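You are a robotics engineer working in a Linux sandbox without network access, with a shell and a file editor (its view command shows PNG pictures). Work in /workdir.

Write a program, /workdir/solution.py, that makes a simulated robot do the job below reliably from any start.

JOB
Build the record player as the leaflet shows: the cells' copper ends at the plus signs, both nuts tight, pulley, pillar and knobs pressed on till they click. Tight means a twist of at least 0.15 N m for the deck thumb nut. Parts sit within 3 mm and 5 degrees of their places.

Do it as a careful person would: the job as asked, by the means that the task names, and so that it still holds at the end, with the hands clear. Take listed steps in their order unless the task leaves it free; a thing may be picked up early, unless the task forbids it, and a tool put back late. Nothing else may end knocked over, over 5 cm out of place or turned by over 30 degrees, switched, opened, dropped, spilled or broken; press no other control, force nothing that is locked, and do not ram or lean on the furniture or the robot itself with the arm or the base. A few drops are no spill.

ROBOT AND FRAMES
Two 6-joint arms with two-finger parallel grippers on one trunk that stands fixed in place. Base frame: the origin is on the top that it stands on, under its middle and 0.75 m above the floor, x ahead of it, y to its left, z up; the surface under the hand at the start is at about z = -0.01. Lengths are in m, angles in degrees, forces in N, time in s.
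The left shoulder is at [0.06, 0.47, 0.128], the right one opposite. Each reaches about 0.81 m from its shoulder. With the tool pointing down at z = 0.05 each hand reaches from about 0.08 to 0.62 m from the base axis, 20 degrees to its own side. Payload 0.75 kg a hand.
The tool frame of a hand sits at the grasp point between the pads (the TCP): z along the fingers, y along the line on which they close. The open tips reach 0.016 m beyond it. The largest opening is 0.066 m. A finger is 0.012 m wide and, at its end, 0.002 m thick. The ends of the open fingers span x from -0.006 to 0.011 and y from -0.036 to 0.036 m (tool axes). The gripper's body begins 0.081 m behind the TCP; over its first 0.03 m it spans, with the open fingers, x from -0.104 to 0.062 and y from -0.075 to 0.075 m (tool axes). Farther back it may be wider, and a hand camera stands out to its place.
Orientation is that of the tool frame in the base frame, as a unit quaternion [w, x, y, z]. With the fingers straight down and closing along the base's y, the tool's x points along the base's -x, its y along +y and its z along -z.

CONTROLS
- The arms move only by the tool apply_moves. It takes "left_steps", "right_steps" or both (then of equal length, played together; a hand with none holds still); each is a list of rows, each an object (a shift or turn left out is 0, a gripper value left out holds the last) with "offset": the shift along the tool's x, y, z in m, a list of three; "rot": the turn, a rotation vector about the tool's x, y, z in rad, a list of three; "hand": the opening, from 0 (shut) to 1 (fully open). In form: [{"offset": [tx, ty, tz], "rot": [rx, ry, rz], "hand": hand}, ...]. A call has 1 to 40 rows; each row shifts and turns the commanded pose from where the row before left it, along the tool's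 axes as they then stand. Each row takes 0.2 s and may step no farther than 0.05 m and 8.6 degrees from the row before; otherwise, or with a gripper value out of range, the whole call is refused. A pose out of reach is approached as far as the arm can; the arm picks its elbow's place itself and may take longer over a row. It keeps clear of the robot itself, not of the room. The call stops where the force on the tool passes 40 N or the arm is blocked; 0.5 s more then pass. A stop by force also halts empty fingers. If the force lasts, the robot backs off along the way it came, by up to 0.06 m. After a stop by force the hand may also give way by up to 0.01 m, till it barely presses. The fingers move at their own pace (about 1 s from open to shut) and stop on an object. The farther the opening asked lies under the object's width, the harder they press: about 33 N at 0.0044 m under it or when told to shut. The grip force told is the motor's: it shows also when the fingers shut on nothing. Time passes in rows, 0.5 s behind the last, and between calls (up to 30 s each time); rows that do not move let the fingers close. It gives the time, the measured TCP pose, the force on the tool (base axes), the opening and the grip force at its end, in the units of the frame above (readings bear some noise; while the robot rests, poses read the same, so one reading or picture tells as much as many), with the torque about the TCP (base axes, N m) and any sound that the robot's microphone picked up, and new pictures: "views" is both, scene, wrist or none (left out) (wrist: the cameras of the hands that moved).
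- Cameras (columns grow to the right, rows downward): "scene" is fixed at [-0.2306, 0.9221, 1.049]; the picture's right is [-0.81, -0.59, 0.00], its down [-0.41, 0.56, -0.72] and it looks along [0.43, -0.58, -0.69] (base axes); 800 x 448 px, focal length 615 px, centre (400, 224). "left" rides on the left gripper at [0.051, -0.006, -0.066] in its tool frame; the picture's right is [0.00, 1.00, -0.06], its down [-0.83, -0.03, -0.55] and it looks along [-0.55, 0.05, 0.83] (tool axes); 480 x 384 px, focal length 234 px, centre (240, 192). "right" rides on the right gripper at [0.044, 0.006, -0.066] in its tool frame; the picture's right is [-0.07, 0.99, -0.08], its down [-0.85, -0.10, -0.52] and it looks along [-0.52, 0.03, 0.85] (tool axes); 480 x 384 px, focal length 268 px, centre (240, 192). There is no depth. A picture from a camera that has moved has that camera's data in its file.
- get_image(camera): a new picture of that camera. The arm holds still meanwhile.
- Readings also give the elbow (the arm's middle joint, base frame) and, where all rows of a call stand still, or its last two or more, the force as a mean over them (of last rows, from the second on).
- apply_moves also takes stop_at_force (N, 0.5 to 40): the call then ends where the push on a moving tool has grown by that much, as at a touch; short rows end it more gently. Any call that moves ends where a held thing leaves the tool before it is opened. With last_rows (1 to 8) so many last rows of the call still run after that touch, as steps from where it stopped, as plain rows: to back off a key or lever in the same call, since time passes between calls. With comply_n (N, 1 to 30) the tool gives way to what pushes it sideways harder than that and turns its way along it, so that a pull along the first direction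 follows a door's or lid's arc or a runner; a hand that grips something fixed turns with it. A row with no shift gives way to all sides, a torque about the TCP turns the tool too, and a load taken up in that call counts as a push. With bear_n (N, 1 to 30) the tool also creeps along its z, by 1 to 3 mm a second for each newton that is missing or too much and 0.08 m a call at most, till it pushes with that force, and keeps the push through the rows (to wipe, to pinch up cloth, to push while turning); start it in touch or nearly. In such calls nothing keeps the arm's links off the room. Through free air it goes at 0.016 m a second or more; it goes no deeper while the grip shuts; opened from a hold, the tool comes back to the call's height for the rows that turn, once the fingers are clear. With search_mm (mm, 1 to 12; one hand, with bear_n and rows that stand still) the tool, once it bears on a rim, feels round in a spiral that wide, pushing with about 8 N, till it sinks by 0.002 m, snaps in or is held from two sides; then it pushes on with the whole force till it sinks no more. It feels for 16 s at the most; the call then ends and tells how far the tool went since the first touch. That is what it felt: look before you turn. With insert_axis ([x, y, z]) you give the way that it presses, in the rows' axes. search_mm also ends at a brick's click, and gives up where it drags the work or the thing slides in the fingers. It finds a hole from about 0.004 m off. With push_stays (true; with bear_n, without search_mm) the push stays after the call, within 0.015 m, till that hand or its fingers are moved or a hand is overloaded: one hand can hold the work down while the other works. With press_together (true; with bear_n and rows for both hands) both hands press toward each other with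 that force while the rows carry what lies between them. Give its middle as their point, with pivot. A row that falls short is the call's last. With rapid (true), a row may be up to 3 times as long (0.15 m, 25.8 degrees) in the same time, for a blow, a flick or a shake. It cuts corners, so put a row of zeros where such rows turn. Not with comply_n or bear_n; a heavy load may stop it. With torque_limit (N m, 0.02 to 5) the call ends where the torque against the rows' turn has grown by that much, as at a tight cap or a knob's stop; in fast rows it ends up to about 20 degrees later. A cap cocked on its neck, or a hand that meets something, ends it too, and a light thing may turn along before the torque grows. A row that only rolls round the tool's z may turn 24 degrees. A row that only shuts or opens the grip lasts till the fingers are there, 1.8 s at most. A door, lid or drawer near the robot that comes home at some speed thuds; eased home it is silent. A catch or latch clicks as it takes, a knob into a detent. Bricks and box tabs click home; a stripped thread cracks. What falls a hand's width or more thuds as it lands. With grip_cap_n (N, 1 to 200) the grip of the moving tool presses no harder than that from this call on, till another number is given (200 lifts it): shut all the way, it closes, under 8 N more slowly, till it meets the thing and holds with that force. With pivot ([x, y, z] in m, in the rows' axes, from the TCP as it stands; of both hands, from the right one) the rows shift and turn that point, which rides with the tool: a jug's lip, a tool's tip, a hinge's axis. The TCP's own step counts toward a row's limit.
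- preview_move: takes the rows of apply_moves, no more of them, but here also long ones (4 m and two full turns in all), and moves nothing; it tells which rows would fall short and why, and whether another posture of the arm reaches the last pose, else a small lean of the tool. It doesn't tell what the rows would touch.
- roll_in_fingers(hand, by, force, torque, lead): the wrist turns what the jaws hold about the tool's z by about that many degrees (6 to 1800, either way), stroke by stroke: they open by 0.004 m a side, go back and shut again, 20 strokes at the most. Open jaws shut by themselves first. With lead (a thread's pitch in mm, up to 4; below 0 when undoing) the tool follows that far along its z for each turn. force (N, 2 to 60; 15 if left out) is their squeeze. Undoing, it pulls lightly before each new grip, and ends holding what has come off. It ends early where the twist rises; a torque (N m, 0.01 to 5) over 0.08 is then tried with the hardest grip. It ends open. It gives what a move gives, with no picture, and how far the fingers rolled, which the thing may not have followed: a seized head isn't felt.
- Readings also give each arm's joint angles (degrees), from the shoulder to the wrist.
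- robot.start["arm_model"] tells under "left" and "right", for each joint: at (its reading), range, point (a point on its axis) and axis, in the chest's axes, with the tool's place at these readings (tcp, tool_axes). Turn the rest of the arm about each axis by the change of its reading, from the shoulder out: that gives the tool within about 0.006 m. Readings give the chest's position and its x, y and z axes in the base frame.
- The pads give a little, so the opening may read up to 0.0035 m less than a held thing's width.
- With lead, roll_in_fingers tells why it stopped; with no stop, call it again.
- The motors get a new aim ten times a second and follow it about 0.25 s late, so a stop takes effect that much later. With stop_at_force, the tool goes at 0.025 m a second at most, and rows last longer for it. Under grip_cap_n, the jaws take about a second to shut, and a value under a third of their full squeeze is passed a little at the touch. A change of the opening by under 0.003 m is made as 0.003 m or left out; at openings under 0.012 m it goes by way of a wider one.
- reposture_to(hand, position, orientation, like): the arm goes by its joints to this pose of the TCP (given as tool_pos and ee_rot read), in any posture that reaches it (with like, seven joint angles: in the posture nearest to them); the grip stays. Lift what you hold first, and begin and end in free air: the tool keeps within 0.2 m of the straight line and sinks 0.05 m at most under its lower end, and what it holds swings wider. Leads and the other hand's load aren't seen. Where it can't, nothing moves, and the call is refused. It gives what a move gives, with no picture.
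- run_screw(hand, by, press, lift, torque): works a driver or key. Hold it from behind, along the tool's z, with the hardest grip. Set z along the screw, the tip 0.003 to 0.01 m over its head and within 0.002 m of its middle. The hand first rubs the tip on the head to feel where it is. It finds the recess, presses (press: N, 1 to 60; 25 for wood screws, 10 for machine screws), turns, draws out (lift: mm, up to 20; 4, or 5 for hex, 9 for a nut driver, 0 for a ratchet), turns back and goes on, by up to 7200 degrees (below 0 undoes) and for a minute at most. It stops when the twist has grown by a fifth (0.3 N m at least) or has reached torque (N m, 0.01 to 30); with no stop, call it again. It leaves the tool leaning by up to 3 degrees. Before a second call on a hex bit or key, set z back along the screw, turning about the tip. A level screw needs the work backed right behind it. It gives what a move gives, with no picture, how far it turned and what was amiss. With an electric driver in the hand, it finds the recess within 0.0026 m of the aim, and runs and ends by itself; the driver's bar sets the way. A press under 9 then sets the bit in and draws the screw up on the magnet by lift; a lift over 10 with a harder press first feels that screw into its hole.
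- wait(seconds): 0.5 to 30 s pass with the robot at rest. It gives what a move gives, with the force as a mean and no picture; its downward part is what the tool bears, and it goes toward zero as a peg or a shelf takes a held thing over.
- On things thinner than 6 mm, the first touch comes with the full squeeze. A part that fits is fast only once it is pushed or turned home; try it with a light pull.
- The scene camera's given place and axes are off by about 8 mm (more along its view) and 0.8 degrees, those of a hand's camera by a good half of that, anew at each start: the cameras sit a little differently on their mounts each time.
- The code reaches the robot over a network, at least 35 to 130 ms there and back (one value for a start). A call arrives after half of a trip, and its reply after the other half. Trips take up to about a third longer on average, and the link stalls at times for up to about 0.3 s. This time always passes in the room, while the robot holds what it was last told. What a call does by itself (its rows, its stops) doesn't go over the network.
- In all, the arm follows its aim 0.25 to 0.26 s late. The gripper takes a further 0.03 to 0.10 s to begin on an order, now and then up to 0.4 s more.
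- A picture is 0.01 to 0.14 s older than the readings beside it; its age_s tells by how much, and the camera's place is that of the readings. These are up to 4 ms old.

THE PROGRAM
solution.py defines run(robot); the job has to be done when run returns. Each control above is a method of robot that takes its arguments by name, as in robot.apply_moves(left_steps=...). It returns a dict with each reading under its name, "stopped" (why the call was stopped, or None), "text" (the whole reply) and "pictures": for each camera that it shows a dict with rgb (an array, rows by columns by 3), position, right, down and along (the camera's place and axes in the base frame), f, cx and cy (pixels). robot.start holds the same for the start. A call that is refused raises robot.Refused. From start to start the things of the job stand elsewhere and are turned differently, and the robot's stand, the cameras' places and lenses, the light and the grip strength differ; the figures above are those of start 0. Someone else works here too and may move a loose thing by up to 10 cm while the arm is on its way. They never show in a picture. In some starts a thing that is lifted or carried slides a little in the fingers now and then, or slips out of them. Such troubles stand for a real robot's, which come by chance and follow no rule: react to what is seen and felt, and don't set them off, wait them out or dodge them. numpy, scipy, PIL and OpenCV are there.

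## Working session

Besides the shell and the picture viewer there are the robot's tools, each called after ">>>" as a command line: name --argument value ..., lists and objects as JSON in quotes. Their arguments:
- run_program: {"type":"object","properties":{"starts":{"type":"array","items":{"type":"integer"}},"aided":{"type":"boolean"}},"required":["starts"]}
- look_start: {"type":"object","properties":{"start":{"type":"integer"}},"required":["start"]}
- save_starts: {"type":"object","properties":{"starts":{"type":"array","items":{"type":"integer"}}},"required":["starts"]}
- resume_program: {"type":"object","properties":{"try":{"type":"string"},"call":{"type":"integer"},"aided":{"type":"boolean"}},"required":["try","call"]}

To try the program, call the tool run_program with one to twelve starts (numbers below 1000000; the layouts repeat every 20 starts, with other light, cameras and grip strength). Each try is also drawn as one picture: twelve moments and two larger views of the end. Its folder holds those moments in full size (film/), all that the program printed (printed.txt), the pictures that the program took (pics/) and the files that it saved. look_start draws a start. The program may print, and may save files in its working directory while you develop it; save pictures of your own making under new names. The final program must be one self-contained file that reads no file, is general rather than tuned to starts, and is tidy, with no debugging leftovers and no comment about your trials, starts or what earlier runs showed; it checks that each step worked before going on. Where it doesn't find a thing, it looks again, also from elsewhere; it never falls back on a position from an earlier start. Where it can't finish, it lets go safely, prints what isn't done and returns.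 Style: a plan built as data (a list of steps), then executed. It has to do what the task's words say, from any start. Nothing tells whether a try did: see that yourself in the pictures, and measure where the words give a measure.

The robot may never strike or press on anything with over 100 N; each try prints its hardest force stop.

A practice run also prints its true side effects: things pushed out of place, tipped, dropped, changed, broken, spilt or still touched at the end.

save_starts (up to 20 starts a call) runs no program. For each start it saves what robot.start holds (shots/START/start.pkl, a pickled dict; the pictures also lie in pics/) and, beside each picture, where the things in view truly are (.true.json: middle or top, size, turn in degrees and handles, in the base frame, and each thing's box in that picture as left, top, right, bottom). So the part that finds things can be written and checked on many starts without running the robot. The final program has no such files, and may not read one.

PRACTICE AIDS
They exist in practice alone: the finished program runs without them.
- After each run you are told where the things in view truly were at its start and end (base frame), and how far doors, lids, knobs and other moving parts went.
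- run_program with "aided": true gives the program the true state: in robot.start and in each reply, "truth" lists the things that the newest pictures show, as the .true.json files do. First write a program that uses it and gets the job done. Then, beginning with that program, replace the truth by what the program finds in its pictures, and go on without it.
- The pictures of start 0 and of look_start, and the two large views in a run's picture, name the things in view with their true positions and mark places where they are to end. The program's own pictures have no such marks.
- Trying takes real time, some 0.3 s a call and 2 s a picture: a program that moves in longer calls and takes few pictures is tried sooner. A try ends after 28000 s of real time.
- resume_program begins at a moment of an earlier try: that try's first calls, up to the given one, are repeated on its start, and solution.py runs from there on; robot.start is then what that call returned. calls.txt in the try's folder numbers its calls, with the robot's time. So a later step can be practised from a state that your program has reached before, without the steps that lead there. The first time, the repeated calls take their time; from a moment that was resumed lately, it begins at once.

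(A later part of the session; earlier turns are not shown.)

View /workdir/tmp/a.png

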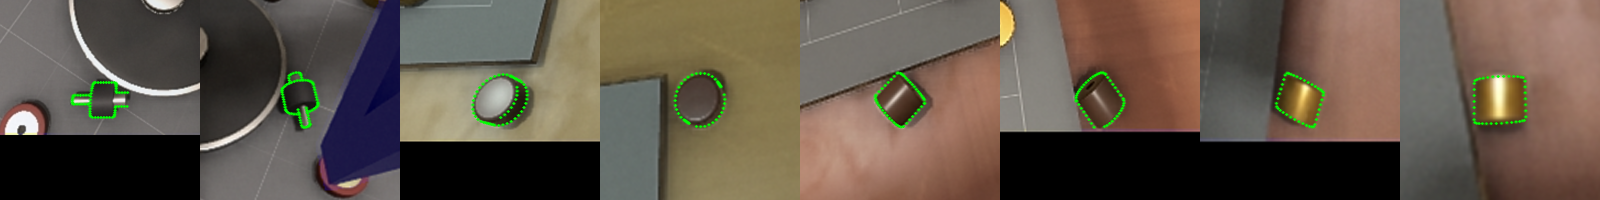

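```bash
cd /workdir && wc -l src/*.py && cat src/00_head.py src/10_shape.py src/20_kit.py
```

```text
    93 src/00_head.py
   186 src/10_shape.py
   163 src/20_kit.py
   153 src/30_vision.py
   313 src/40_arm.py
   152 src/50_calibrate.py
   192 src/55_find.py
   189 src/58_scene.py
   173 src/60_plan.py
   164 src/70_handle.py
   269 src/80_steps.py
  2047 total
"""Build the record player kit with two soft arms and their hand cameras."""
import copy
import itertools
from contextlib import suppress
from dataclasses import dataclass, field

import cv2
import numpy as np
from scipy import ndimage
from scipy.linalg import block_diag
from scipy.spatial.transform import Rotation

MM = 0.001
DEG = np.pi / 180
EX, EY, EZ = np.eye(3)
HANDS = ("left", "right")


# ---------------------------------------------------------------------------
# Poses (4 x 4 matrices) and twists (shift, then rotation vector)
# ---------------------------------------------------------------------------

def norm(v):
    return np.linalg.norm(v, axis=-1)


def unit(v):
    v = np.asarray(v, float)
    return v / np.maximum(norm(v), 1e-12)[..., None]


def dot(a, b):
    return np.sum(a * b, axis=-1)


def angle(a, b):
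    return np.arccos(np.clip(dot(unit(a), unit(b)), -1, 1))


def wrap(a):
    return (a + np.pi) % (2 * np.pi) - np.pi


def heading(v):
    return np.arctan2(v[1], v[0])


def turn(rotvec):
    return cv2.Rodrigues(np.array(rotvec, float))[0]


def rotvec(rotation):
    return Rotation.from_matrix(rotation).as_rotvec()


def swing(a, b):
    """The smallest rotation that takes direction a to direction b."""
    axis = np.cross(a, b)
    if norm(axis) < 1e-9:
        axis = np.cross(a, EX if abs(unit(a)[0]) < 0.9 else EY)
    return turn(unit(axis) * angle(a, b))


def pose(place=(0, 0, 0), rotation=None):
    out = np.eye(4)
    out[:3, 3] = place
    if rotation is not None:
        out[:3, :3] = rotation
    return out


def inverse(frame):
    return pose(-frame[:3, 3] @ frame[:3, :3], frame[:3, :3].T)


def apply(frame, points):
    return np.asarray(points) @ frame[:3, :3].T + frame[:3, 3]


def shifted(frame, shift):
    return pose(frame[:3, 3] + shift, frame[:3, :3])


def turned(frame, rotation, about):
    return pose(about + rotation @ (frame[:3, 3] - about), rotation @ frame[:3, :3])


def from_twist(twist):
    return pose(twist[:3], turn(twist[3:6]))


def to_twist(frame):
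    return np.r_[frame[:3, 3], rotvec(frame[:3, :3])]
# ---------------------------------------------------------------------------
# Shapes: turned and box-like pieces, given in millimetres
# ---------------------------------------------------------------------------

SQUARE = ((1, 1), (-1, 1), (-1, -1), (1, -1))


def crease_weight(paint, other):
    return 1.0 if paint != other else 0.0 if paint == "black" else 0.4


class Shape:
    """A rigid body as edges (for fitting), skin points (for colour) and solids (for hiding and clearance)."""

    def __init__(self, scale=1.0, spacing=2.0):
        self.unit = scale * MM
        self.spacing = spacing
        self.edges = np.zeros((0, 17))   # point, tangent, both faces' normals and widths, rounding, weights
        self.limbs = np.zeros((0, 9))    # point on the axis, axis, radius, slope, side
        self.skin = np.zeros((0, 7))     # point, normal, paint
        self.solids = []                 # centre, axes, half sizes, round

    @property
    def middle(self):
        return (self.skin[:, :3].min(0) + self.skin[:, :3].max(0)) / 2

    def _edge(self, points, tangent, first, second, widths=(99, 99), rounding=0.0, rim=1.0, crease=1.0):
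        """An edge weighs `rim` where only one of its faces is seen and `crease` where both are."""
        style = np.r_[np.r_[widths, rounding] * self.unit, rim, crease]
        columns = [np.broadcast_to(c, points.shape) for c in (points * self.unit, tangent, first, second)]
        self.edges = np.vstack([self.edges, np.hstack(columns + [np.tile(style, (len(points), 1))])])

    def _skin(self, points, normal, paint):
        if paint:
            rows = np.c_[points * self.unit, np.broadcast_to(normal, points.shape),
                         np.full(len(points), list(PAINTS).index(paint))]
            self.skin = np.vstack([self.skin, rows])

    def _steps(self, length, least=1, coarser=1.0):
        count = max(least, int(length / (self.spacing * coarser) + 0.43))
        return (np.arange(count) + 0.5) / count

    def _spokes(self, radius, axis, least=12, coarser=1.0):
        around = 2 * np.pi * self._steps(2 * np.pi * radius, least, coarser)
        return np.c_[np.cos(around), np.sin(around), 0 * around] @ swing(EZ, axis).T

    def solid(self, centre, half, axes=np.eye(3), is_round=False):
        self.solids.append((np.array(centre) * self.unit, axes, np.array(half) * self.unit, is_round))
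        return self

    def line(self, start, end, first=EZ, second=EZ, **style):
        start, end = np.array(start, float), np.array(end, float)
        points = start + np.outer(self._steps(norm(end - start), 2), end - start)
        self._edge(points, unit(end - start), first, second, **style)
        return self

    def polygon(self, corners, **style):
        for start, end in zip(corners, np.roll(corners, -1, axis=0)):
            self.line(start, end, **style)
        return self

    def circle(self, centre, radius, normal=EZ, least=20, **style):
        spokes = self._spokes(radius, normal, least)
        self._edge(centre + radius * spokes, np.cross(normal, spokes), normal, normal, **style)
        return self

    def patch(self, centre, half, paint, coarser=2.0):
        grid = itertools.product(*((2 * self._steps(2 * h, 1, coarser) - 1) * h for h in half), [0])
        self._skin(np.array(list(grid)) + centre, EZ, paint)
        return self

    def lathe(self, profile, at=(0, 0, 0), axis=EZ, rounding=0.0, filled=True):
        """A turned piece. Profile rows are radius, height and the next face's paint; the body is on their left."""
        at, axis = np.array(at, float), np.array(axis, float)
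        corners = np.array([row[:2] for row in profile], float)
        runs = np.diff(corners, axis=0)
        normals = unit(np.c_[runs[:, 1], -runs[:, 0]])
        for i, ((radius, height), before, after) in enumerate(zip(corners[1:-1], normals, normals[1:])):
            spokes = self._spokes(radius, axis)
            bend = before[0] * after[1] - before[1] * after[0]
            self._edge(at + radius * spokes + height * axis, np.cross(axis, spokes),
                       before[0] * spokes + before[1] * axis, after[0] * spokes + after[1] * axis,
                       widths=norm(runs[i:i + 2]) * (1 if bend else 3),
                       rounding=rounding * (bend > 0.9 and before[0] + after[0] > 0),
                       rim=float(bend > 0.01), crease=crease_weight(profile[i][2], profile[i + 1][2]))
        for start, run, normal, row in zip(corners, runs, normals, profile):
            for radius, height in start + np.outer(self._steps(norm(run), 0, 2.0), run):
                spokes = self._spokes(radius, axis, 3, 2.0)
                self._skin(at + radius * spokes + height * axis, normal[0] * spokes + normal[1] * axis, row[2])
            if run[1] < 1.2 or normal[0] < 0.3:
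                continue
            for (radius, height), side in itertools.product(start + np.outer(self._steps(run[1]), run), (1, -1)):
                limb = np.r_[(at + height * axis) * self.unit, axis, radius * self.unit, run[0] / run[1], side]
                self.limbs = np.vstack([self.limbs, limb])
            slices = 1 + int(abs(run[0]) / 3) if filled else 0
            for radius, height in start + np.outer((np.arange(slices) + 0.5) / max(slices, 1), run):
                radius -= abs(run[0]) / slices / 2
                self.solid(at + height * axis, (radius, radius, run[1] / slices / 2), swing(EZ, axis), True)
        return self

    def block(self, low, high, paint=None, rounding=0.0, filled=True):
        low, high = np.array(low, float), np.array(high, float)
        centre, half, axes = (low + high) / 2, abs(high - low) / 2, np.eye(3)
        for i, a, b in itertools.product(range(3), (1, -1), (1, -1)):
            first, second = a * axes[i - 1], b * axes[i - 2]
            middle = centre + (first + second) * half
            self.line(middle - axes[i] * half, middle + axes[i] * half, first, second, rounding=rounding,
                      widths=(2 * half[i - 2], 2 * half[i - 1]), crease=crease_weight(paint, paint))
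        for i, side in itertools.product(range(3), (1, -1)):
            ticks = [[side] if j == i else 2 * self._steps(2 * half[j], 1, 2.0) - 1 for j in range(3)]
            self._skin(centre + np.array(list(itertools.product(*ticks))) * half, side * axes[i], paint)
        return self.solid(centre, half) if filled else self

    def tray(self, centre, half, wall, low, floor, high, paint):
        """Four upright walls round an open rectangle."""
        (x, y), (a, b) = centre, half
        inner = np.array([(x + i * (a - wall), y + j * (b - wall), 0) for i, j in SQUARE])
        outer = np.array([(x + i * a, y + j * b, 0) for i, j in SQUARE])
        style = dict(widths=(wall, high - low), crease=crease_weight(paint, paint))
        self.polygon(inner + floor * EZ)
        for i, out in enumerate((EX, EY, -EX, -EY)):
            self.line(*outer[[i - 1, i]] + high * EZ, EZ, out, **style)
            self.line(*inner[[i - 1, i]] + high * EZ, EZ, -out, **style)
            self.line(*outer[[i - 1, i]] + low * EZ, -EZ, out, rim=0.5)
            self.line(outer[i] + low * EZ, outer[i] + high * EZ, out, np.cross(EZ, out), crease=0.0)
        for side in (1, -1):
            for middle, size in (((x + side * (a - wall / 2), y), (wall / 2, b)),
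                                 ((x, y + side * (b - wall / 2)), (a, wall / 2))):
                self.solid((*middle, (low + high) / 2), (*size, (high - low) / 2))
                self.patch((*middle, high), size, paint)
        return self

    def outline(self, eye, resolution):
        """Points, their shifts by rounding, tangents and weights of the edges as seen from the eye.

        Edges that face away weigh nothing, nor do creases within `resolution` (an angle) of the next edge.
        """
        point, tangent, first, second = (self.edges[:, i:i + 3] for i in (0, 3, 6, 9))
        rounding, as_rim, as_crease = self.edges[:, 14:].T
        ray = unit(eye - point)
        facing = np.c_[dot(first, ray), dot(second, ray)]
        crease = facing.min(1) > 0
        rim = (facing.max(1) > 0.05) & ~crease
        out = unit(np.cross(tangent, ray))
        out = np.where(crease[:, None], unit(first + second), out * np.sign(dot(out, first + second))[:, None])
        inset = rounding[:, None] * (out - first - second)
        apart = (facing * self.edges[:, 12:14]).min(1) > resolution * norm(eye - point)
        weight = rim * as_rim + apart * as_crease * np.where(rounding > 0, 0.6, 1.0)
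        centre, axis = self.limbs[:, :3], self.limbs[:, 3:6]
        radius, slope, side = self.limbs[:, 6:].T
        height = dot(eye - centre, axis)
        across = eye - centre - height[:, None] * axis
        cosine = (radius + slope * height) / np.maximum(norm(across), 1e-9)
        sine = side * np.sqrt(np.clip(1 - cosine ** 2, 0, 1))
        spoke = np.clip(cosine, -1, 1)[:, None] * unit(across) + sine[:, None] * np.cross(axis, unit(across))
        limb_weight = (abs(cosine) < 0.95) * norm(across) / norm(eye - centre)
        return (np.vstack([point, centre + radius[:, None] * spoke]), np.vstack([inset, 0 * spoke]),
                np.vstack([tangent, unit(axis + slope[:, None] * spoke)]), np.r_[weight, limb_weight])

    def hides(self, points, eye):
        """Which of the points lie behind this body, seen from the eye (all in its own frame)."""
        if not self.solids:
            return np.zeros(len(points), bool)
        centre, axes, half, is_round = (np.array(column) for column in zip(*self.solids))
        start = (points - centre[:, None]) @ axes
        ray = (eye - centre[:, None]) @ axes - start + 1e-12
        half = half[:, None] - 0.35 * MM
        a, b = (-half - start) / ray, (half - start) / ray
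        enter, leave = np.maximum(np.minimum(a, b).max(-1), 0), np.minimum(np.maximum(a, b).min(-1), 1)
        start, ray = start[..., :2], ray[..., :2]
        nearest = np.clip(-dot(start, ray) / dot(ray, ray), enter, leave)
        beside = is_round[:, None] & (norm(start + nearest[..., None] * ray) > half[..., 0])
        return ((enter < leave) & ~beside).any(0)

    def distance(self, points):
        """Signed distance from points in this body's frame to its solids; far ones get a lower bound."""
        radius = max(norm(centre) + norm(half) for centre, _, half, _ in self.solids)
        distance = norm(points) - radius
        near = distance < 0.06
        nearest, points = np.inf, points[near]
        for centre, axes, half, is_round in self.solids:
            local = abs((points - centre) @ axes)
            gap = np.c_[norm(local[:, :2]), local[:, 2]] - half[1:] if is_round else local - half
            nearest = np.minimum(nearest, norm(np.maximum(gap, 0)) + np.minimum(gap.max(-1), 0))
        distance[near] = nearest
        return distance
# ---------------------------------------------------------------------------
# The kit at its nominal size (mm); the deck's axes are the case's when it is on
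# ---------------------------------------------------------------------------

# Colours against the board's grey: log red/green, log blue/green and log brightness; means, then spreads.
PAINTS = {
    "grey": ((0.0, 0.0, 0.0), (0.05, 0.05, 0.25)),
    "cream": ((0.06, -0.15, 0.55), (0.05, 0.06, 0.2)),
    "wood": ((0.43, -0.42, -0.1), (0.08, 0.12, 0.3)),
    "pine": ((0.29, -0.47, -0.3), (0.08, 0.1, 0.4)),
    "black": ((0.05, -0.06, -1.0), (0.06, 0.09, 0.4)),
    "dark": ((0.03, -0.03, -0.75), (0.05, 0.06, 0.3)),
    "steel": ((0.05, -0.06, 0.2), (0.06, 0.08, 0.45)),
    "brass": ((0.27, -0.85, -0.3), (0.08, 0.22, 0.35)),
    "copper": ((0.58, -0.62, -0.5), (0.12, 0.2, 0.35)),
    "brown": ((0.28, -0.18, -0.65), (0.09, 0.1, 0.35)),
    "red": ((0.82, -0.07, -0.35), (0.24, 0.13, 0.35)),
    "teal": ((-0.53, -0.02, -0.25), (0.14, 0.08, 0.35)),
    "blue": ((-0.1, 0.3, -0.8), (0.1, 0.14, 0.35)),
}

FLOOR, RIM, DECK_TOP, DECK_THICKNESS = 10, 45, 50.4, 4
BOARD_HALF, BOARD_THICKNESS = (430, 180), 12
STUDS = ((122, -82), (-122, 82))
HOLDERS = ((-60, 36), (-60, -36))
KNOB_SHAFTS = ((36, -80), (76, -80))
MOTOR_AXIS, SPEAKER_AXIS, PILLAR_AXIS, IDLER_AXIS, PLATTER_AXIS = (61.5, 65.8), (70, -20), (108, 55), (37.5, 65.8), (-35, 5)
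ARM_REST, TUBE_HEIGHT = (108, -12.2), 9


def build_board(shape):
    shape.spacing = 15
    return shape.block((*np.negative(BOARD_HALF), -BOARD_THICKNESS), (*BOARD_HALF, 0), "grey")


def build_case(shape):
    shape.spacing = 5
    shape.tray((0, 0), (140, 100), 8, 3.6, FLOOR, RIM, "wood").solid((0, 0, FLOOR / 2), (132, 92, FLOOR / 2))
    shape.spacing = 3
    for x, y in HOLDERS:
        shape.tray((x, y), (29.6, 16.9), 3.4, FLOOR, FLOOR, 20.3, "black")
        for sign, paint in ((42, "red"), (-42, "black")):
            shape.polygon([(x + sign + 9 * i, y + 9 * j, FLOOR) for i, j in SQUARE])
            for i, j in SQUARE:
                shape.patch((x + sign + 5.5 * i, y + 5.5 * j, FLOOR), (2, 2), paint, 0.6)
    for x, y in STUDS:
        shape.block((x - 10, y - 10, FLOOR), (x + 10, y + 10, RIM), "pine")
        shape.lathe([(3, RIM, "steel"), (3, 63, "steel"), (0, 63, None)], (x, y, 0), rounding=1)
    for axis, outer, inner, top in ((MOTOR_AXIS, 18.3, 15.5, 18), (SPEAKER_AXIS, 17.6, 14.2, 16)):
        shape.lathe([(outer + 5, FLOOR, None), (outer, FLOOR, "black"), (outer, top, "black"), (inner, top, "black"),
                     (inner, FLOOR, None), (0, FLOOR, None)], (*axis, 0), filled=False)
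    return shape


def build_deck(shape):
    shape.spacing = 6
    shape.block((-140, -100, -DECK_THICKNESS), (140, 100, 0), "cream")
    shape.spacing = 2
    for axis, radius in ((STUDS[0], 3.3), (STUDS[1], 3.3), (MOTOR_AXIS, 6.4), (PILLAR_AXIS, 4.9)):
        shape.circle((*axis, 0), radius)
    shape.lathe([(15, 0, None), (11.7, 0, "steel"), (11.7, 15.5, "steel"), (0, 15.5, None)], (*PLATTER_AXIS, 0),
                rounding=2)
    for axis, collar, top in ((IDLER_AXIS, 4.8, 14.4), (KNOB_SHAFTS[0], 2.9, 11.8), (KNOB_SHAFTS[1], 2.9, 11.8)):
        shape.lathe([(9, 0, None), (5.9, 0, "steel"), (5.9, collar, "steel"), (2.9, collar, "steel"),
                     (2.9, top, "steel"), (0, top, None)], (*axis, 0), rounding=0.5)
    x, y = ARM_REST
    shape.block((x - 7.5, y - 3.55, 0), (x + 7.5, y + 3.55, 20.8), "black")
    for side in (1, -1):
        shape.block((x + 4.5 * side, y - 3.55, 20.8), (x + 7.5 * side, y + 3.55, 29), "black")
    return shape


def build_tone_arm(shape):
    shape.lathe([(0, 0, "steel"), (9, 0, "steel"), (9, 18, "steel"), (0, 18, None)], rounding=0.5)
    shape.lathe([(3, -91, "steel"), (3, -8.5, None)], (0, 0, TUBE_HEIGHT), EY)
    shape.lathe([(4, 8.5, "steel"), (4, 16, "steel"), (2.9, 16, "steel"), (2.9, 34.4, "steel"), (0, 34.4, None)],
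                (0, 0, TUBE_HEIGHT), EY, rounding=0.4)
    return shape.block((-7.5, -113.6, 1), (7.5, -91, 13.3), "red", rounding=0.6)


def turned_from(*profile, rounding=0.6):
    return lambda shape: shape.lathe(profile, rounding=rounding)


def ring(radius, height, bore, paint):
    return turned_from((0, 0, None), (bore, 0, paint), (radius, 0, paint), (radius, height, paint),
                       (bore, height, None), (0, height, None))


@dataclass(frozen=True)
class Hold:
    """A round portion of a part that the fingers can take across."""
    middle: tuple
    width: float
    bite: float                 # how far the fingertips reach beyond the middle
    axis: tuple = (0, 0, 1)
    along_x: bool = False       # the fingers should close along the part's x


@dataclass(frozen=True)
class Kind:
    name: str
    build: object
    holds: tuple = ()
    paint: str = None           # the colour that gives it away
    mark: tuple = None          # the middle and the radius of that colour
    tilts: tuple = (0,)         # the ways it may lie: turns about its y axis, in degrees
    is_round: bool = True       # the same all round its z axis
    two_way: bool = False       # the same upside down
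    rim: tuple = None           # the radius and the height of a circle that shows from above
    kilos: float = 0.0


BOARD = Kind("board", build_board)
CASE = Kind("case", build_case)
DECK = Kind("deck", build_deck, (Hold((*PLATTER_AXIS, 8), 23.4, 5.3, along_x=True),), is_round=False, kilos=0.2)
SPEAKER = Kind(
    "speaker",
    turned_from((0, 0, "steel"), (14, 0, "steel"), (14, 17, "steel"), (26, 17, "steel"), (26, 27, "steel"),
                (23, 27, "dark"), (23, 28, "dark"), (0, 28, None), rounding=1.0),
    (Hold((0, 0, 22), 52, 8),), "dark", (0, 0, 24, 20), (0, 25, 57, 180), rim=(25, 27), kilos=0.06)
MOTOR = Kind(
    "motor",
    turned_from((0, 0, "steel"), (14.8, 0, "steel"), (14.8, 11.2, "blue"), (14.8, 21, "steel"), (14.8, 30, "steel"),
                (5, 30, "steel"), (5, 44, "steel"), (2, 44, "steel"), (2, 53, "steel"), (0, 53, None), rounding=1.0),
    (Hold((0, 0, 21), 30, 7),), "blue", (0, 0, 16, 24), (0, 25, 90), rim=(15, 30), kilos=0.06)
CELL = Kind(
    "cell",
    turned_from((0, -25, "teal"), (12.8, -25, "teal"), (12.8, 9.2, "copper"), (12.8, 24, "copper"), (0, 24, None),
                rounding=1.2),
    (Hold((0, 0, 0), 26, 6),), "teal", (0, 0, -8, 14), (70, 90, 110, 0, 180), kilos=0.06)
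NUT = Kind("nut", ring(12.1, 12, 2.8, "brass"), (Hold((0, 0, 6), 25, 3.5),), "brass", (0, 0, 7, 12), (0, 30, 90),
           two_way=True, rim=(12, 11))
PULLEY = Kind("pulley", ring(6.9, 12, 1.9, "brass"), (Hold((0, 0, 6), 14, 3.5),), "brass", (0, 0, 7, 7), (0, 90),
              two_way=True)
WEIGHT = Kind("counterweight", ring(8.85, 13.8, 3.05, "brass"), (Hold((0, 0, 6.9), 18, 4.4),), "brass", (0, 0, 7, 9),
              (0, 67, 90), two_way=True)
KNOB = Kind(
    "knob",
    turned_from((0, 0, None), (3, 0, "brown"), (10.8, 0, "brown"), (10.8, 16, "brown"), (0, 16, None), rounding=1.6),
    (Hold((0, 0, 8), 22, 5.5),), "brown", (0, 0, 9, 11), (0, 30, 90, 180), rim=(10.5, 15))
IDLER = Kind(
    "idler",
    turned_from((0, 0, "red"), (15.9, 0, "red"), (15.9, 9, "red"), (11.2, 9, "steel"), (11.2, 9.8, "steel"),
                (2.7, 9.8, None), (0, 9.8, None), rounding=0.5),
    (Hold((0, 0, 5), 32, 2.5),), "red", (0, 0, 7, 20), (0, 25, 90, 180))
PILLAR = Kind(
    "pillar",
    turned_from((0, 0, "steel"), (4.3, 0, "steel"), (4.3, 10, "dark"), (10.9, 10, "dark"), (10.9, 26, "dark"),
                (2.8, 26, "steel"), (2.8, 40, "steel"), (0, 40, None)),
    (Hold((0, 0, 18), 22, 5.3),), "dark", (0, 0, 18, 11), (0, 75, 90, 105))
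PLATTER = Kind(
    "platter",
    turned_from((0, 0, "steel"), (77.9, 0, "steel"), (77.9, 8.5, "steel"), (73.8, 8.5, "dark"), (73.8, 10, "dark"),
                (18.6, 10, "steel"), (18.6, 22, "steel"), (2.5, 22, "steel"), (2.5, 25, "steel"), (0, 25, None),
                rounding=1.2),
    (Hold((0, 0, 16), 38, 3.4),), "dark", (0, 0, 10, 75), (0, 8), rim=(76, 9), kilos=0.25)
TONE_ARM = Kind("tone arm", build_tone_arm,
                (Hold((0, 0, 9), 18, 6, along_x=True), Hold((0, -35, TUBE_HEIGHT), 6, 4, (0, 1, 0))),
                "red", (0, -102, 8, 10), (0, 90, -90), is_round=False)
STAND = Kind("pillar's stand", lambda shape: shape.block((-12, -12, 0), (12, 12, 12), "cream").circle((0, 0, 12), 5.5),
             (), "cream", (0, 0, 9, 13), is_round=False)
KINDS = (SPEAKER, MOTOR, CELL, NUT, PULLEY, WEIGHT, KNOB, IDLER, PILLAR, PLATTER, TONE_ARM, STAND)
```

```bash
cd /workdir && cat src/60_plan.py src/70_handle.py
```

```text
# ---------------------------------------------------------------------------
# Planning grips, viewpoints and ways
# ---------------------------------------------------------------------------

PITCHES = np.radians(np.add.outer((-180, -90, 0, 90), (-37, -29, -21, -14, -8, -4, 0, 4, 8, 14, 21, 29, 37, 45))).ravel()
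SPINS = np.radians(np.arange(0, 360, 10))
PLAY = 10 * MM          # how much wider than a part the fingers open
HOVER = 25 * MM
REGRIP_COST = 4.0


def hand_spheres(arm, opening):
    """Spheres that cover the hand with a margin: centre in the tool frame, and radius."""
    rows = [(0, 0, -125, 42), (0, 0, -165, 42), (0, 0, -200, 48), (45, 0, -100, 25), (-50, 0, -112, 28)]
    rows += [(x, y, -122, 33) for x in (-65, -86) for y in (-12, 12)]
    rows += [(x, y, -93, 20) for x in (-13, 18) for y in range(-64, 65, 16)]
    rows += [(*apply(arm.mount, -8 * MM * EZ) / MM, 25)]
    for side, back in itertools.product((1, -1), (88, 74, 58, 44, 33, 24, 16, 10, 5, 0.6)):
        radius = min(0.9 + 0.307 * back, 20) / 2
        for x in np.linspace(-1.5 - 0.17 * back + radius, 8.8 + 0.28 * back - radius, 3):
            rows.append((x, side * (opening / 2 / MM + radius), FINGERTIP / MM - back, radius + 0.6 + 0.06 * back))
    return np.array(rows) * MM


def strain(arm, tools):
    """How awkward each tool pose is for the arm; infinite out of reach."""
    joints = np.degrees(arm.joints_for(tools))
    excess = (np.maximum(52 - joints[..., 2], 0) / 14, np.maximum(joints[..., 2] - 140, 0) / 15, joints[..., 3] / 70,
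              np.maximum(40 - joints[..., 4], 0) / 15, np.maximum(abs(joints[..., 5]) - 90, 0) / 90)
    span = (tools[..., :3, 3] - WRIST_TO_TCP * tools[..., :3, 2] - arm.chain.shoulder)[..., :2]
    to_trunk = -arm.chain.shoulder[:2]
    past_trunk = norm(span * np.clip(span @ to_trunk / dot(span, span), 0, 1)[..., None] - to_trunk) > 0.09
    return np.where(arm.reaches(tools) & past_trunk, sum(term ** 2 for term in excess), np.inf)


def grips_on(part):
    """Tool poses in the part's frame, by hold, pitch about the closing line and spin about the hold's axis."""
    grips = np.zeros((len(part.kind.holds), len(PITCHES), len(SPINS), 4, 4)) + np.eye(4)
    slant = abs(wrap(4 * PITCHES)) / 4
    for tools, hold in zip(grips, part.kind.holds):
        tools[..., :3, :3] = swing(EZ, hold.axis) @ leaning(SPINS, PITCHES[:, None])
        bites = (hold.bite * part.shape.unit - PAD_HALF * np.sin(slant)) / np.cos(slant)
        tools[..., :3, 3] = (np.multiply(hold.middle, part.shape.unit) - PAD_MIDDLE * tools[..., :3, 0]
                             - (FINGERTIP - bites)[:, None, None] * tools[..., :3, 2])
    return grips


def tool_costs(scene, arm, tools, opening, things, leave, easy_lean=25 * DEG):
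    """The cost of each tool pose among these things; the arm must also reach it shifted by `leave`."""
    lean, roll = angle(tools[..., :3, 2], -EZ), np.arcsin(np.clip(tools[..., 2, 1], -1, 1))
    costs = (strain(arm, tools) + strain(arm, tools + pose(leave) - np.eye(4))) / 2
    costs += np.where(lean < 58 * DEG, (lean / easy_lean) ** 2 + (roll / (15 * DEG)) ** 2, np.inf)
    possible, spheres = np.isfinite(costs), hand_spheres(arm, opening)
    gaps = scene.clearance(tools[possible], spheres, things)
    tight = np.maximum(1 - gaps / (0.6 * MM + 0.5 * spheres[:, 3]), 0).max(1)
    costs[possible] += np.where(tight > 1.5, np.inf, 3 * tight ** 3)
    return costs


def grip_costs(scene, arm, part, where, leave=0.012 * EZ, easy_lean=25 * DEG):
    """The cost of each grip on the part at this pose."""
    things = [other for other in scene.parts if other is not part] + [Thing(part.kind, part.shape, where)]
    return np.array([tool_costs(scene, arm, where @ grips, hold.width * scene.unit + PLAY, things, leave, easy_lean)
                     + hold.along_x * 30 * np.cos(SPINS) ** 2 + 3 * rank
                     for rank, (hold, grips) in enumerate(zip(part.kind.holds, grips_on(part)))])


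def cheapest_grip(arms, part, costs):
    """The arm, the hold and the grip that cost least."""
    if not np.isfinite(np.min(costs)):
        raise Trouble(f"no hand can take the {part.kind.name} as needed")
    index = np.unravel_index(np.argmin(costs), np.shape(costs))
    return arms[index[0]], part.kind.holds[index[1]], grips_on(part)[index[1:]]


def free_places(scene, part, count=3):
    """Bare, level places between the arms where the part may be set down."""
    radius = norm(part.shape.edges[:, :3] - part.shape.middle).max()
    ground = scene.ground(GRID)
    points, size = GRID + ground[..., None] * EZ, 2 * int((0.8 * radius + 6 * MM) / GRID_STEP) + 1
    room = np.min([thing.distance(points + 0.03 * EZ) for thing in scene.fixtures + scene.parts if thing is not part], 0)
    uneven = ndimage.maximum_filter(ground, size) - ndimage.minimum_filter(ground, size)
    cost = (norm(GRID - (0.26, 0, 0)) / 0.15 + 4 * ndimage.maximum_filter(scene.clutter, size) + uneven / (2 * MM)
            + ndimage.maximum_filter(np.maximum(0.029 - room, 0), size + 4) / (4 * MM))
    inside_case = abs(ground - scene.case.pose[2, 3] - FLOOR * scene.unit) < 1e-6
    return [points[cell] for cell in peaks(np.exp(-cost) * ~inside_case, 0.06, count)]


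def resting_poses(scene, part):
    """Poses in which the part may wait for a new grip."""
    poses = []
    for place, tilt in itertools.product(free_places(scene, part), [t for t in part.kind.tilts if t in (0, 90)]):
        for yaw in SPINS[:1] if part.kind.is_round and not tilt else SPINS[::4]:
            rotation = about(2, yaw) @ about(1, tilt * DEG)
            poses.append(resting(part.shape, rotation, place - rotation @ part.shape.middle * (1, 1, 0)))
    return poses


def route(scene, arms, part, seat_costs, must_rest):
    """The next leg of the part's cheapest way to its seat: arm, grip, and the pose to rest at (None for the seat).

    `seat_costs` holds the cost of each grip at the seat, for each arm.
    """
    def any_spin(costs):
        return costs.min(-1, keepdims=True) if part.kind.is_round else costs

    here = np.array([grip_costs(scene, arm, part, part.pose) for arm in arms])
    options = [(here + any_spin(seat_costs) + 20 * must_rest, None)]
    if options[0][0].min() > REGRIP_COST + 1:
        poses = resting_poses(scene, part)
        there = any_spin(np.array([[grip_costs(scene, arm, part, where) for arm in arms] for where in poses]))
        flat = there.reshape(len(poses), -1)
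        onward = (flat + any_spin(seat_costs).ravel()).min(1) + REGRIP_COST
        onward = np.minimum(onward, [((flat + costs).min(1) + onward).min() + REGRIP_COST for costs in flat])
        options += [(here + costs + rest, where) for costs, rest, where in zip(there, onward, poses)]
    costs, where = min(options, key=lambda option: option[0].min())
    return *cheapest_grip(arms, part, costs), where


def viewpoints(scene, arm, point, standoff, count):
    """Tool poses aimed at the point whose camera sees it from different sides."""
    rotations = leaning(SPINS[::2], np.radians([-30, -15, 0, 15, 30, 45])[:, None]).reshape(-1, 3, 3)
    tools = np.array([pose(point - rotation @ (PAD_MIDDLE, 0, standoff), rotation) for rotation in rotations])
    eyes = (tools @ arm.mount)[:, :3, 3]
    cost = strain(arm, tools) + (angle(tools[:, :3, 2], -EZ) / (40 * DEG)) ** 2
    cost[scene.clearance(tools, hand_spheres(arm, FULL_OPENING), scene.parts).min(1) < 8 * MM] = np.inf
    cost += [5 * scene.case.hides([point], eye)[0] for eye in eyes]
    chosen, joints = [], arm.joints
    while len(chosen) < count and np.isfinite(cost).any():
        best = np.argmin(cost + 0.25 * abs(arm.joints_for(tools) - joints)[:, 5])
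        chosen.append((cost[best], tools[best]))
        cost = cost + 4 * np.exp(-(angle(eyes - point, eyes[best] - point) / (28 * DEG)) ** 2)
        joints = arm.joints_for(tools[best])
    return chosen


def nearest_reach(arm, tool, reach=LONGEST_REACH):
    """Joint angles for the tool pose, drawn in toward the shoulder as far as the reach needs."""
    wrist = apply(tool, -WRIST_TO_TCP * EZ) - arm.chain.shoulder
    excess = norm(wrist[:2]) - np.sqrt(reach ** 2 - wrist[2] ** 2)
    if excess > 0 and (reach < LONGEST_REACH or not arm.reaches(tool)):
        tool = shifted(tool, -excess * unit(wrist * (1, 1, 0)))
    return np.clip(arm.joints_for(tool), JOINT_LOW, JOINT_HIGH)


def climb(arm, joints, height, reach):
    """Stations from these joint angles straight up to a height, and there drawn in to a reach."""
    tool = arm.tool_at(joints)
    rise = max(height - tool[2, 3], 0)
    stations = [nearest_reach(arm, shifted(tool, step * EZ)) for step in np.linspace(0, rise, 2 + int(rise / 0.015))]
    return stations + [nearest_reach(arm, shifted(tool, rise * EZ), reach)]


def way_to(scene, arm, goal):
    """Stations that take the hand and its load up, across and down to these joint angles."""
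    spheres = hand_spheres(arm, FULL_OPENING)
    if arm.held:
        points = apply(arm.grip, arm.held.shape.edges[::4, :3])
        spheres = np.vstack([spheres, np.c_[points, np.zeros(len(points))]])
    things = [part for part in scene.parts if part is not arm.held]
    lowest, options = min(arm.tool[2, 3], arm.tool_at(goal)[2, 3]), []
    for rise, reach in itertools.product((0, 0.025, 0.05, 0.075, 0.1, 0.13, 0.17), (LONGEST_REACH, 0.52, 0.44)):
        up, down = climb(arm, arm.joints, lowest + rise, reach), climb(arm, goal, lowest + rise, reach)[::-1]
        across = up[-2:] + down[:2]
        tools = arm.tool_at(np.vstack([np.linspace(a, b, n) for a, b, n in zip(across, across[1:], (6, 40, 6))]))
        gap = scene.clearance(tools, spheres, things).min()
        options.append((gap - 0.02 * rise, up + down))
        if gap > 18 * MM:
            break
    gap, stations = max(options, key=lambda option: option[0])
    if gap < -4 * MM:
        raise Trouble(f"the {arm.name} hand has no free way")
    return stations
# ---------------------------------------------------------------------------
# Looking for parts, taking them up and setting them down
# ---------------------------------------------------------------------------

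# Hand poses about an arm's own shoulder: bearing toward the middle, radius, height, roll and lean.
PARKED = (-5, 0.23, 0.24, 0, 0)
SURVEY = ((40, 0.36, 0.22, 0, 10), (62, 0.47, 0.19, -50, 10), (68, 0.44, 0.19, 10, -10), (80, 0.35, 0.21, 25, -10),
          (85, 0.26, 0.19, -80, -5), (72, 0.22, 0.21, -5, -15), (52, 0.31, 0.19, 110, -5), (35, 0.21, 0.21, 0, -12),
          (22, 0.30, 0.19, -110, -5), (5, 0.23, 0.20, 30, -5), (0, 0.36, 0.21, -15, -5), (5, 0.48, 0.19, 75, -5),
          (12, 0.48, 0.19, -10, -5), (26, 0.40, 0.20, 0, -10), (42, 0.44, 0.20, -110, -10),
          (55, 0.42, 0.20, 115, -10), (50, 0.52, 0.16, 5, 5), (52, 0.36, 0.16, -25, 25))


def posture(arm, bearing, radius, height, roll, lean):
    yaw = -arm.side * bearing * DEG
    place = np.r_[arm.chain.shoulder[:2] + radius * np.array([np.cos(yaw), np.sin(yaw)]), height]
    return arm.chain.joints(pose(place, leaning(yaw - arm.side * roll * DEG, lean * DEG)))


class Handler:
    """Both arms and the scene; one arm works at a time."""

    def __init__(self, robot):
        self.arms = [Arm(robot, name) for name in HANDS]
        self.scene = None
        for arm in self.arms:
            arm.confirm_aim()

    def survey(self):
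        """Pictures of the whole workplace, from well above it."""
        views = []
        for arm in self.arms:
            self.park(arm)
        for arm in self.arms:
            for station in SURVEY:
                arm.go([posture(arm, *station)], opening=FULL_OPENING, rest=1)
                views.append(arm.picture())
            self.park(arm)
        return views

    def park(self, arm):
        goal = posture(arm, *PARKED)
        if abs(goal - arm.joints).max() > 3 * DEG:
            arm.go(way_to(self.scene, arm, goal) if self.scene else [goal])

    def travel(self, arm, tool, **options):
        for other in self.arms:
            if other is not arm:
                self.park(other)
        arm.go(way_to(self.scene, arm, nearest_reach(arm, tool)), rest=1, **options)
        arm.confirm_aim()

    def look_at(self, point, standoff, count):
        """Pictures of a point from several sides, by the arm that is better placed."""
        options = [(viewpoints(self.scene, arm, point, standoff, count), arm) for arm in self.arms if not arm.held]
        chosen, arm = min(options, key=lambda option: sum(cost - 50 for cost, _ in option[0])
                          + 4 * norm(option[1].tool[:3, 3] - point))
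        views = []
        for _, tool in chosen:
            self.travel(arm, tool, opening=FULL_OPENING)
            views.append(arm.picture())
        if not views:
            raise Trouble("no hand camera gets near enough")
        return views

    def inspect(self, part, expected=lambda: ()):
        """Measure how a part lies; if it is not there any more, look for it."""
        scene, size = self.scene, norm(np.ptp(part.shape.edges[:, :3], axis=0))
        for _ in range(3):
            views = self.look_at(part.middle, min(0.055 + 0.4 * size, 0.15), 2)
            if part.kind not in OUTLINES and scene.plate.distance(part.middle[None])[0] < 0.035:
                scene.sight(scene.plate, views)
            if scene.measure(part, views, expected()):
                return
            self.seek(part)
        raise Trouble(f"the {part.kind.name} cannot be made out")

    def seek(self, part):
        """Find a part again: first round its last place, then everywhere."""
        scene, last = self.scene, part.middle
        last[2] = scene.ground(last)
        views = self.look_at(last, 0.17, 4)
        if not scene.find_again(part, views, last, 0.16) and not scene.find_again(part, views + self.survey()):
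            raise Trouble(f"the {part.kind.name} is lost")

    def follow_up(self, arm, part, height=0.3):
        """Correct the place of a part under the open hand, as that hand sees it."""
        trust = trusting(part.pose, np.multiply((2, 2, height), MM), np.radians([0.3, 0.3, 2]))
        fit = fit_shape(part.shape, [arm.picture()], part.pose, trust, (7, 5, 3, 2),
                        self.scene.around(part.middle, part))
        if fit.support < 0.35:
            raise Trouble(f"the {part.kind.name} is not where it was")
        part.pose = fit.pose

    def hover(self, arm, part, hold, grip):
        self.travel(arm, shifted(part.pose @ grip, HOVER * EZ), opening=hold.width * self.scene.unit + PLAY)
        self.follow_up(arm, part)

    def pick(self, arm, part, hold, grip):
        self.hover(arm, part, hold, grip)
        arm.slide(shifted(part.pose @ grip, 10 * MM * EZ), pace=0.4)
        arm.creep(shifted(part.pose @ grip, 4 * MM * EZ))
        arm.settle(part.pose @ grip, np.multiply((1.8, 1.8, 1.2), MM))
        if not arm.shut_on(hold.width * self.scene.unit):
            raise Trouble(f"the fingers missed the {part.kind.name}")
        arm.held, arm.hold, arm.grip = part, hold, inverse(arm.tool) @ part.pose
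        arm.grip[1, 3] -= apply(arm.grip, np.multiply(hold.middle, self.scene.unit))[1]

    def has_lost(self, arm):
        return arm.opening < arm.hold.width * self.scene.unit - 4.5 * MM

    def check_grip(self, arm, view):
        """Measure how the part sits in the fingers, where it may have slid."""
        if self.has_lost(arm):
            raise Trouble(f"the {arm.held.kind.name} has slipped out")

        def fit_from(slide, shift, pitch):
            trust = trusting(arm.grip, np.multiply(shift, MM), np.radians([0.5, pitch, 0.5]))
            return fit_shape(arm.held.shape, [view.seen_from(view.tool)], shifted(arm.grip, slide * MM * across),
                             trust, (5, 4, 3, 2))

        across = unit(np.cross(EY, BETWEEN_PADS - arm.mount[:3, 3]))
        steady = fit_from(0, (1, 0.2, 0.3), 1)
        slid = max((fit_from(slide, (2, 0.2, 2), 3) for slide in (-7, -4.5, -2, 2, 4.5, 7)), key=lambda fit: fit.support)
        has_slid = abs((slid.pose - arm.grip)[:3, 3] @ across) > 1.5 * MM and slid.support > steady.support + 0.1
        arm.grip = slid.pose if has_slid else steady.pose

    def best_turn(self, arm, poses, leave, easy_lean=25 * DEG):
        """Of these poses for the held part, and all their turns if it is round, the one that suits the arm best."""
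        part = arm.held
        poses = np.array([where @ pose(rotation=spin) for where in poses
                          for spin in about(2, SPINS if part.kind.is_round else SPINS[:1])])
        costs = tool_costs(self.scene, arm, poses @ inverse(arm.grip), arm.opening + PLAY,
                           [other for other in self.scene.parts if other is not part], leave, easy_lean)
        if not np.isfinite(costs.min()):
            raise Trouble(f"the hand cannot bring the {part.kind.name} there")
        return poses[costs.argmin()]

    def let_go(self, arm, leave=0.02 * EZ):
        """Take the strain off the part, open the fingers and draw back."""
        arm.held.pose = arm.tool @ arm.grip
        arm.held = None
        arm.creep(arm.tool)
        arm.fingers(arm.hold.width * self.scene.unit + PLAY)
        arm.slide(shifted(arm.tool, leave), pace=0.4)

    def put_down(self, arm, where):
        where = self.best_turn(arm, [where], 0.012 * EZ)
        self.travel(arm, shifted(where @ inverse(arm.grip), HOVER * EZ))
        self.check_grip(arm, arm.picture())
        arm.slide(shifted(where @ inverse(arm.grip), 4 * MM * EZ), pace=0.4)
        arm.advance(shifted(where @ inverse(arm.grip), -5 * MM * EZ), -EZ)
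        self.let_go(arm)

    def free_hands(self):
        """After trouble: put back what a hand still carries, and let go of anything else."""
        for arm in self.arms:
            if arm.held and self.has_lost(arm):
                part, where, arm.held = arm.held, arm.tool @ arm.grip, None
                part.pose = resting(part.shape, where[:3, :3], np.r_[where[:2, 3], self.scene.ground(where[:3, 3])])
            if arm.held:
                self.put_down(arm, arm.held.pose)
            elif arm.squeeze > 3:
                arm.fingers(arm.opening + PLAY)
```

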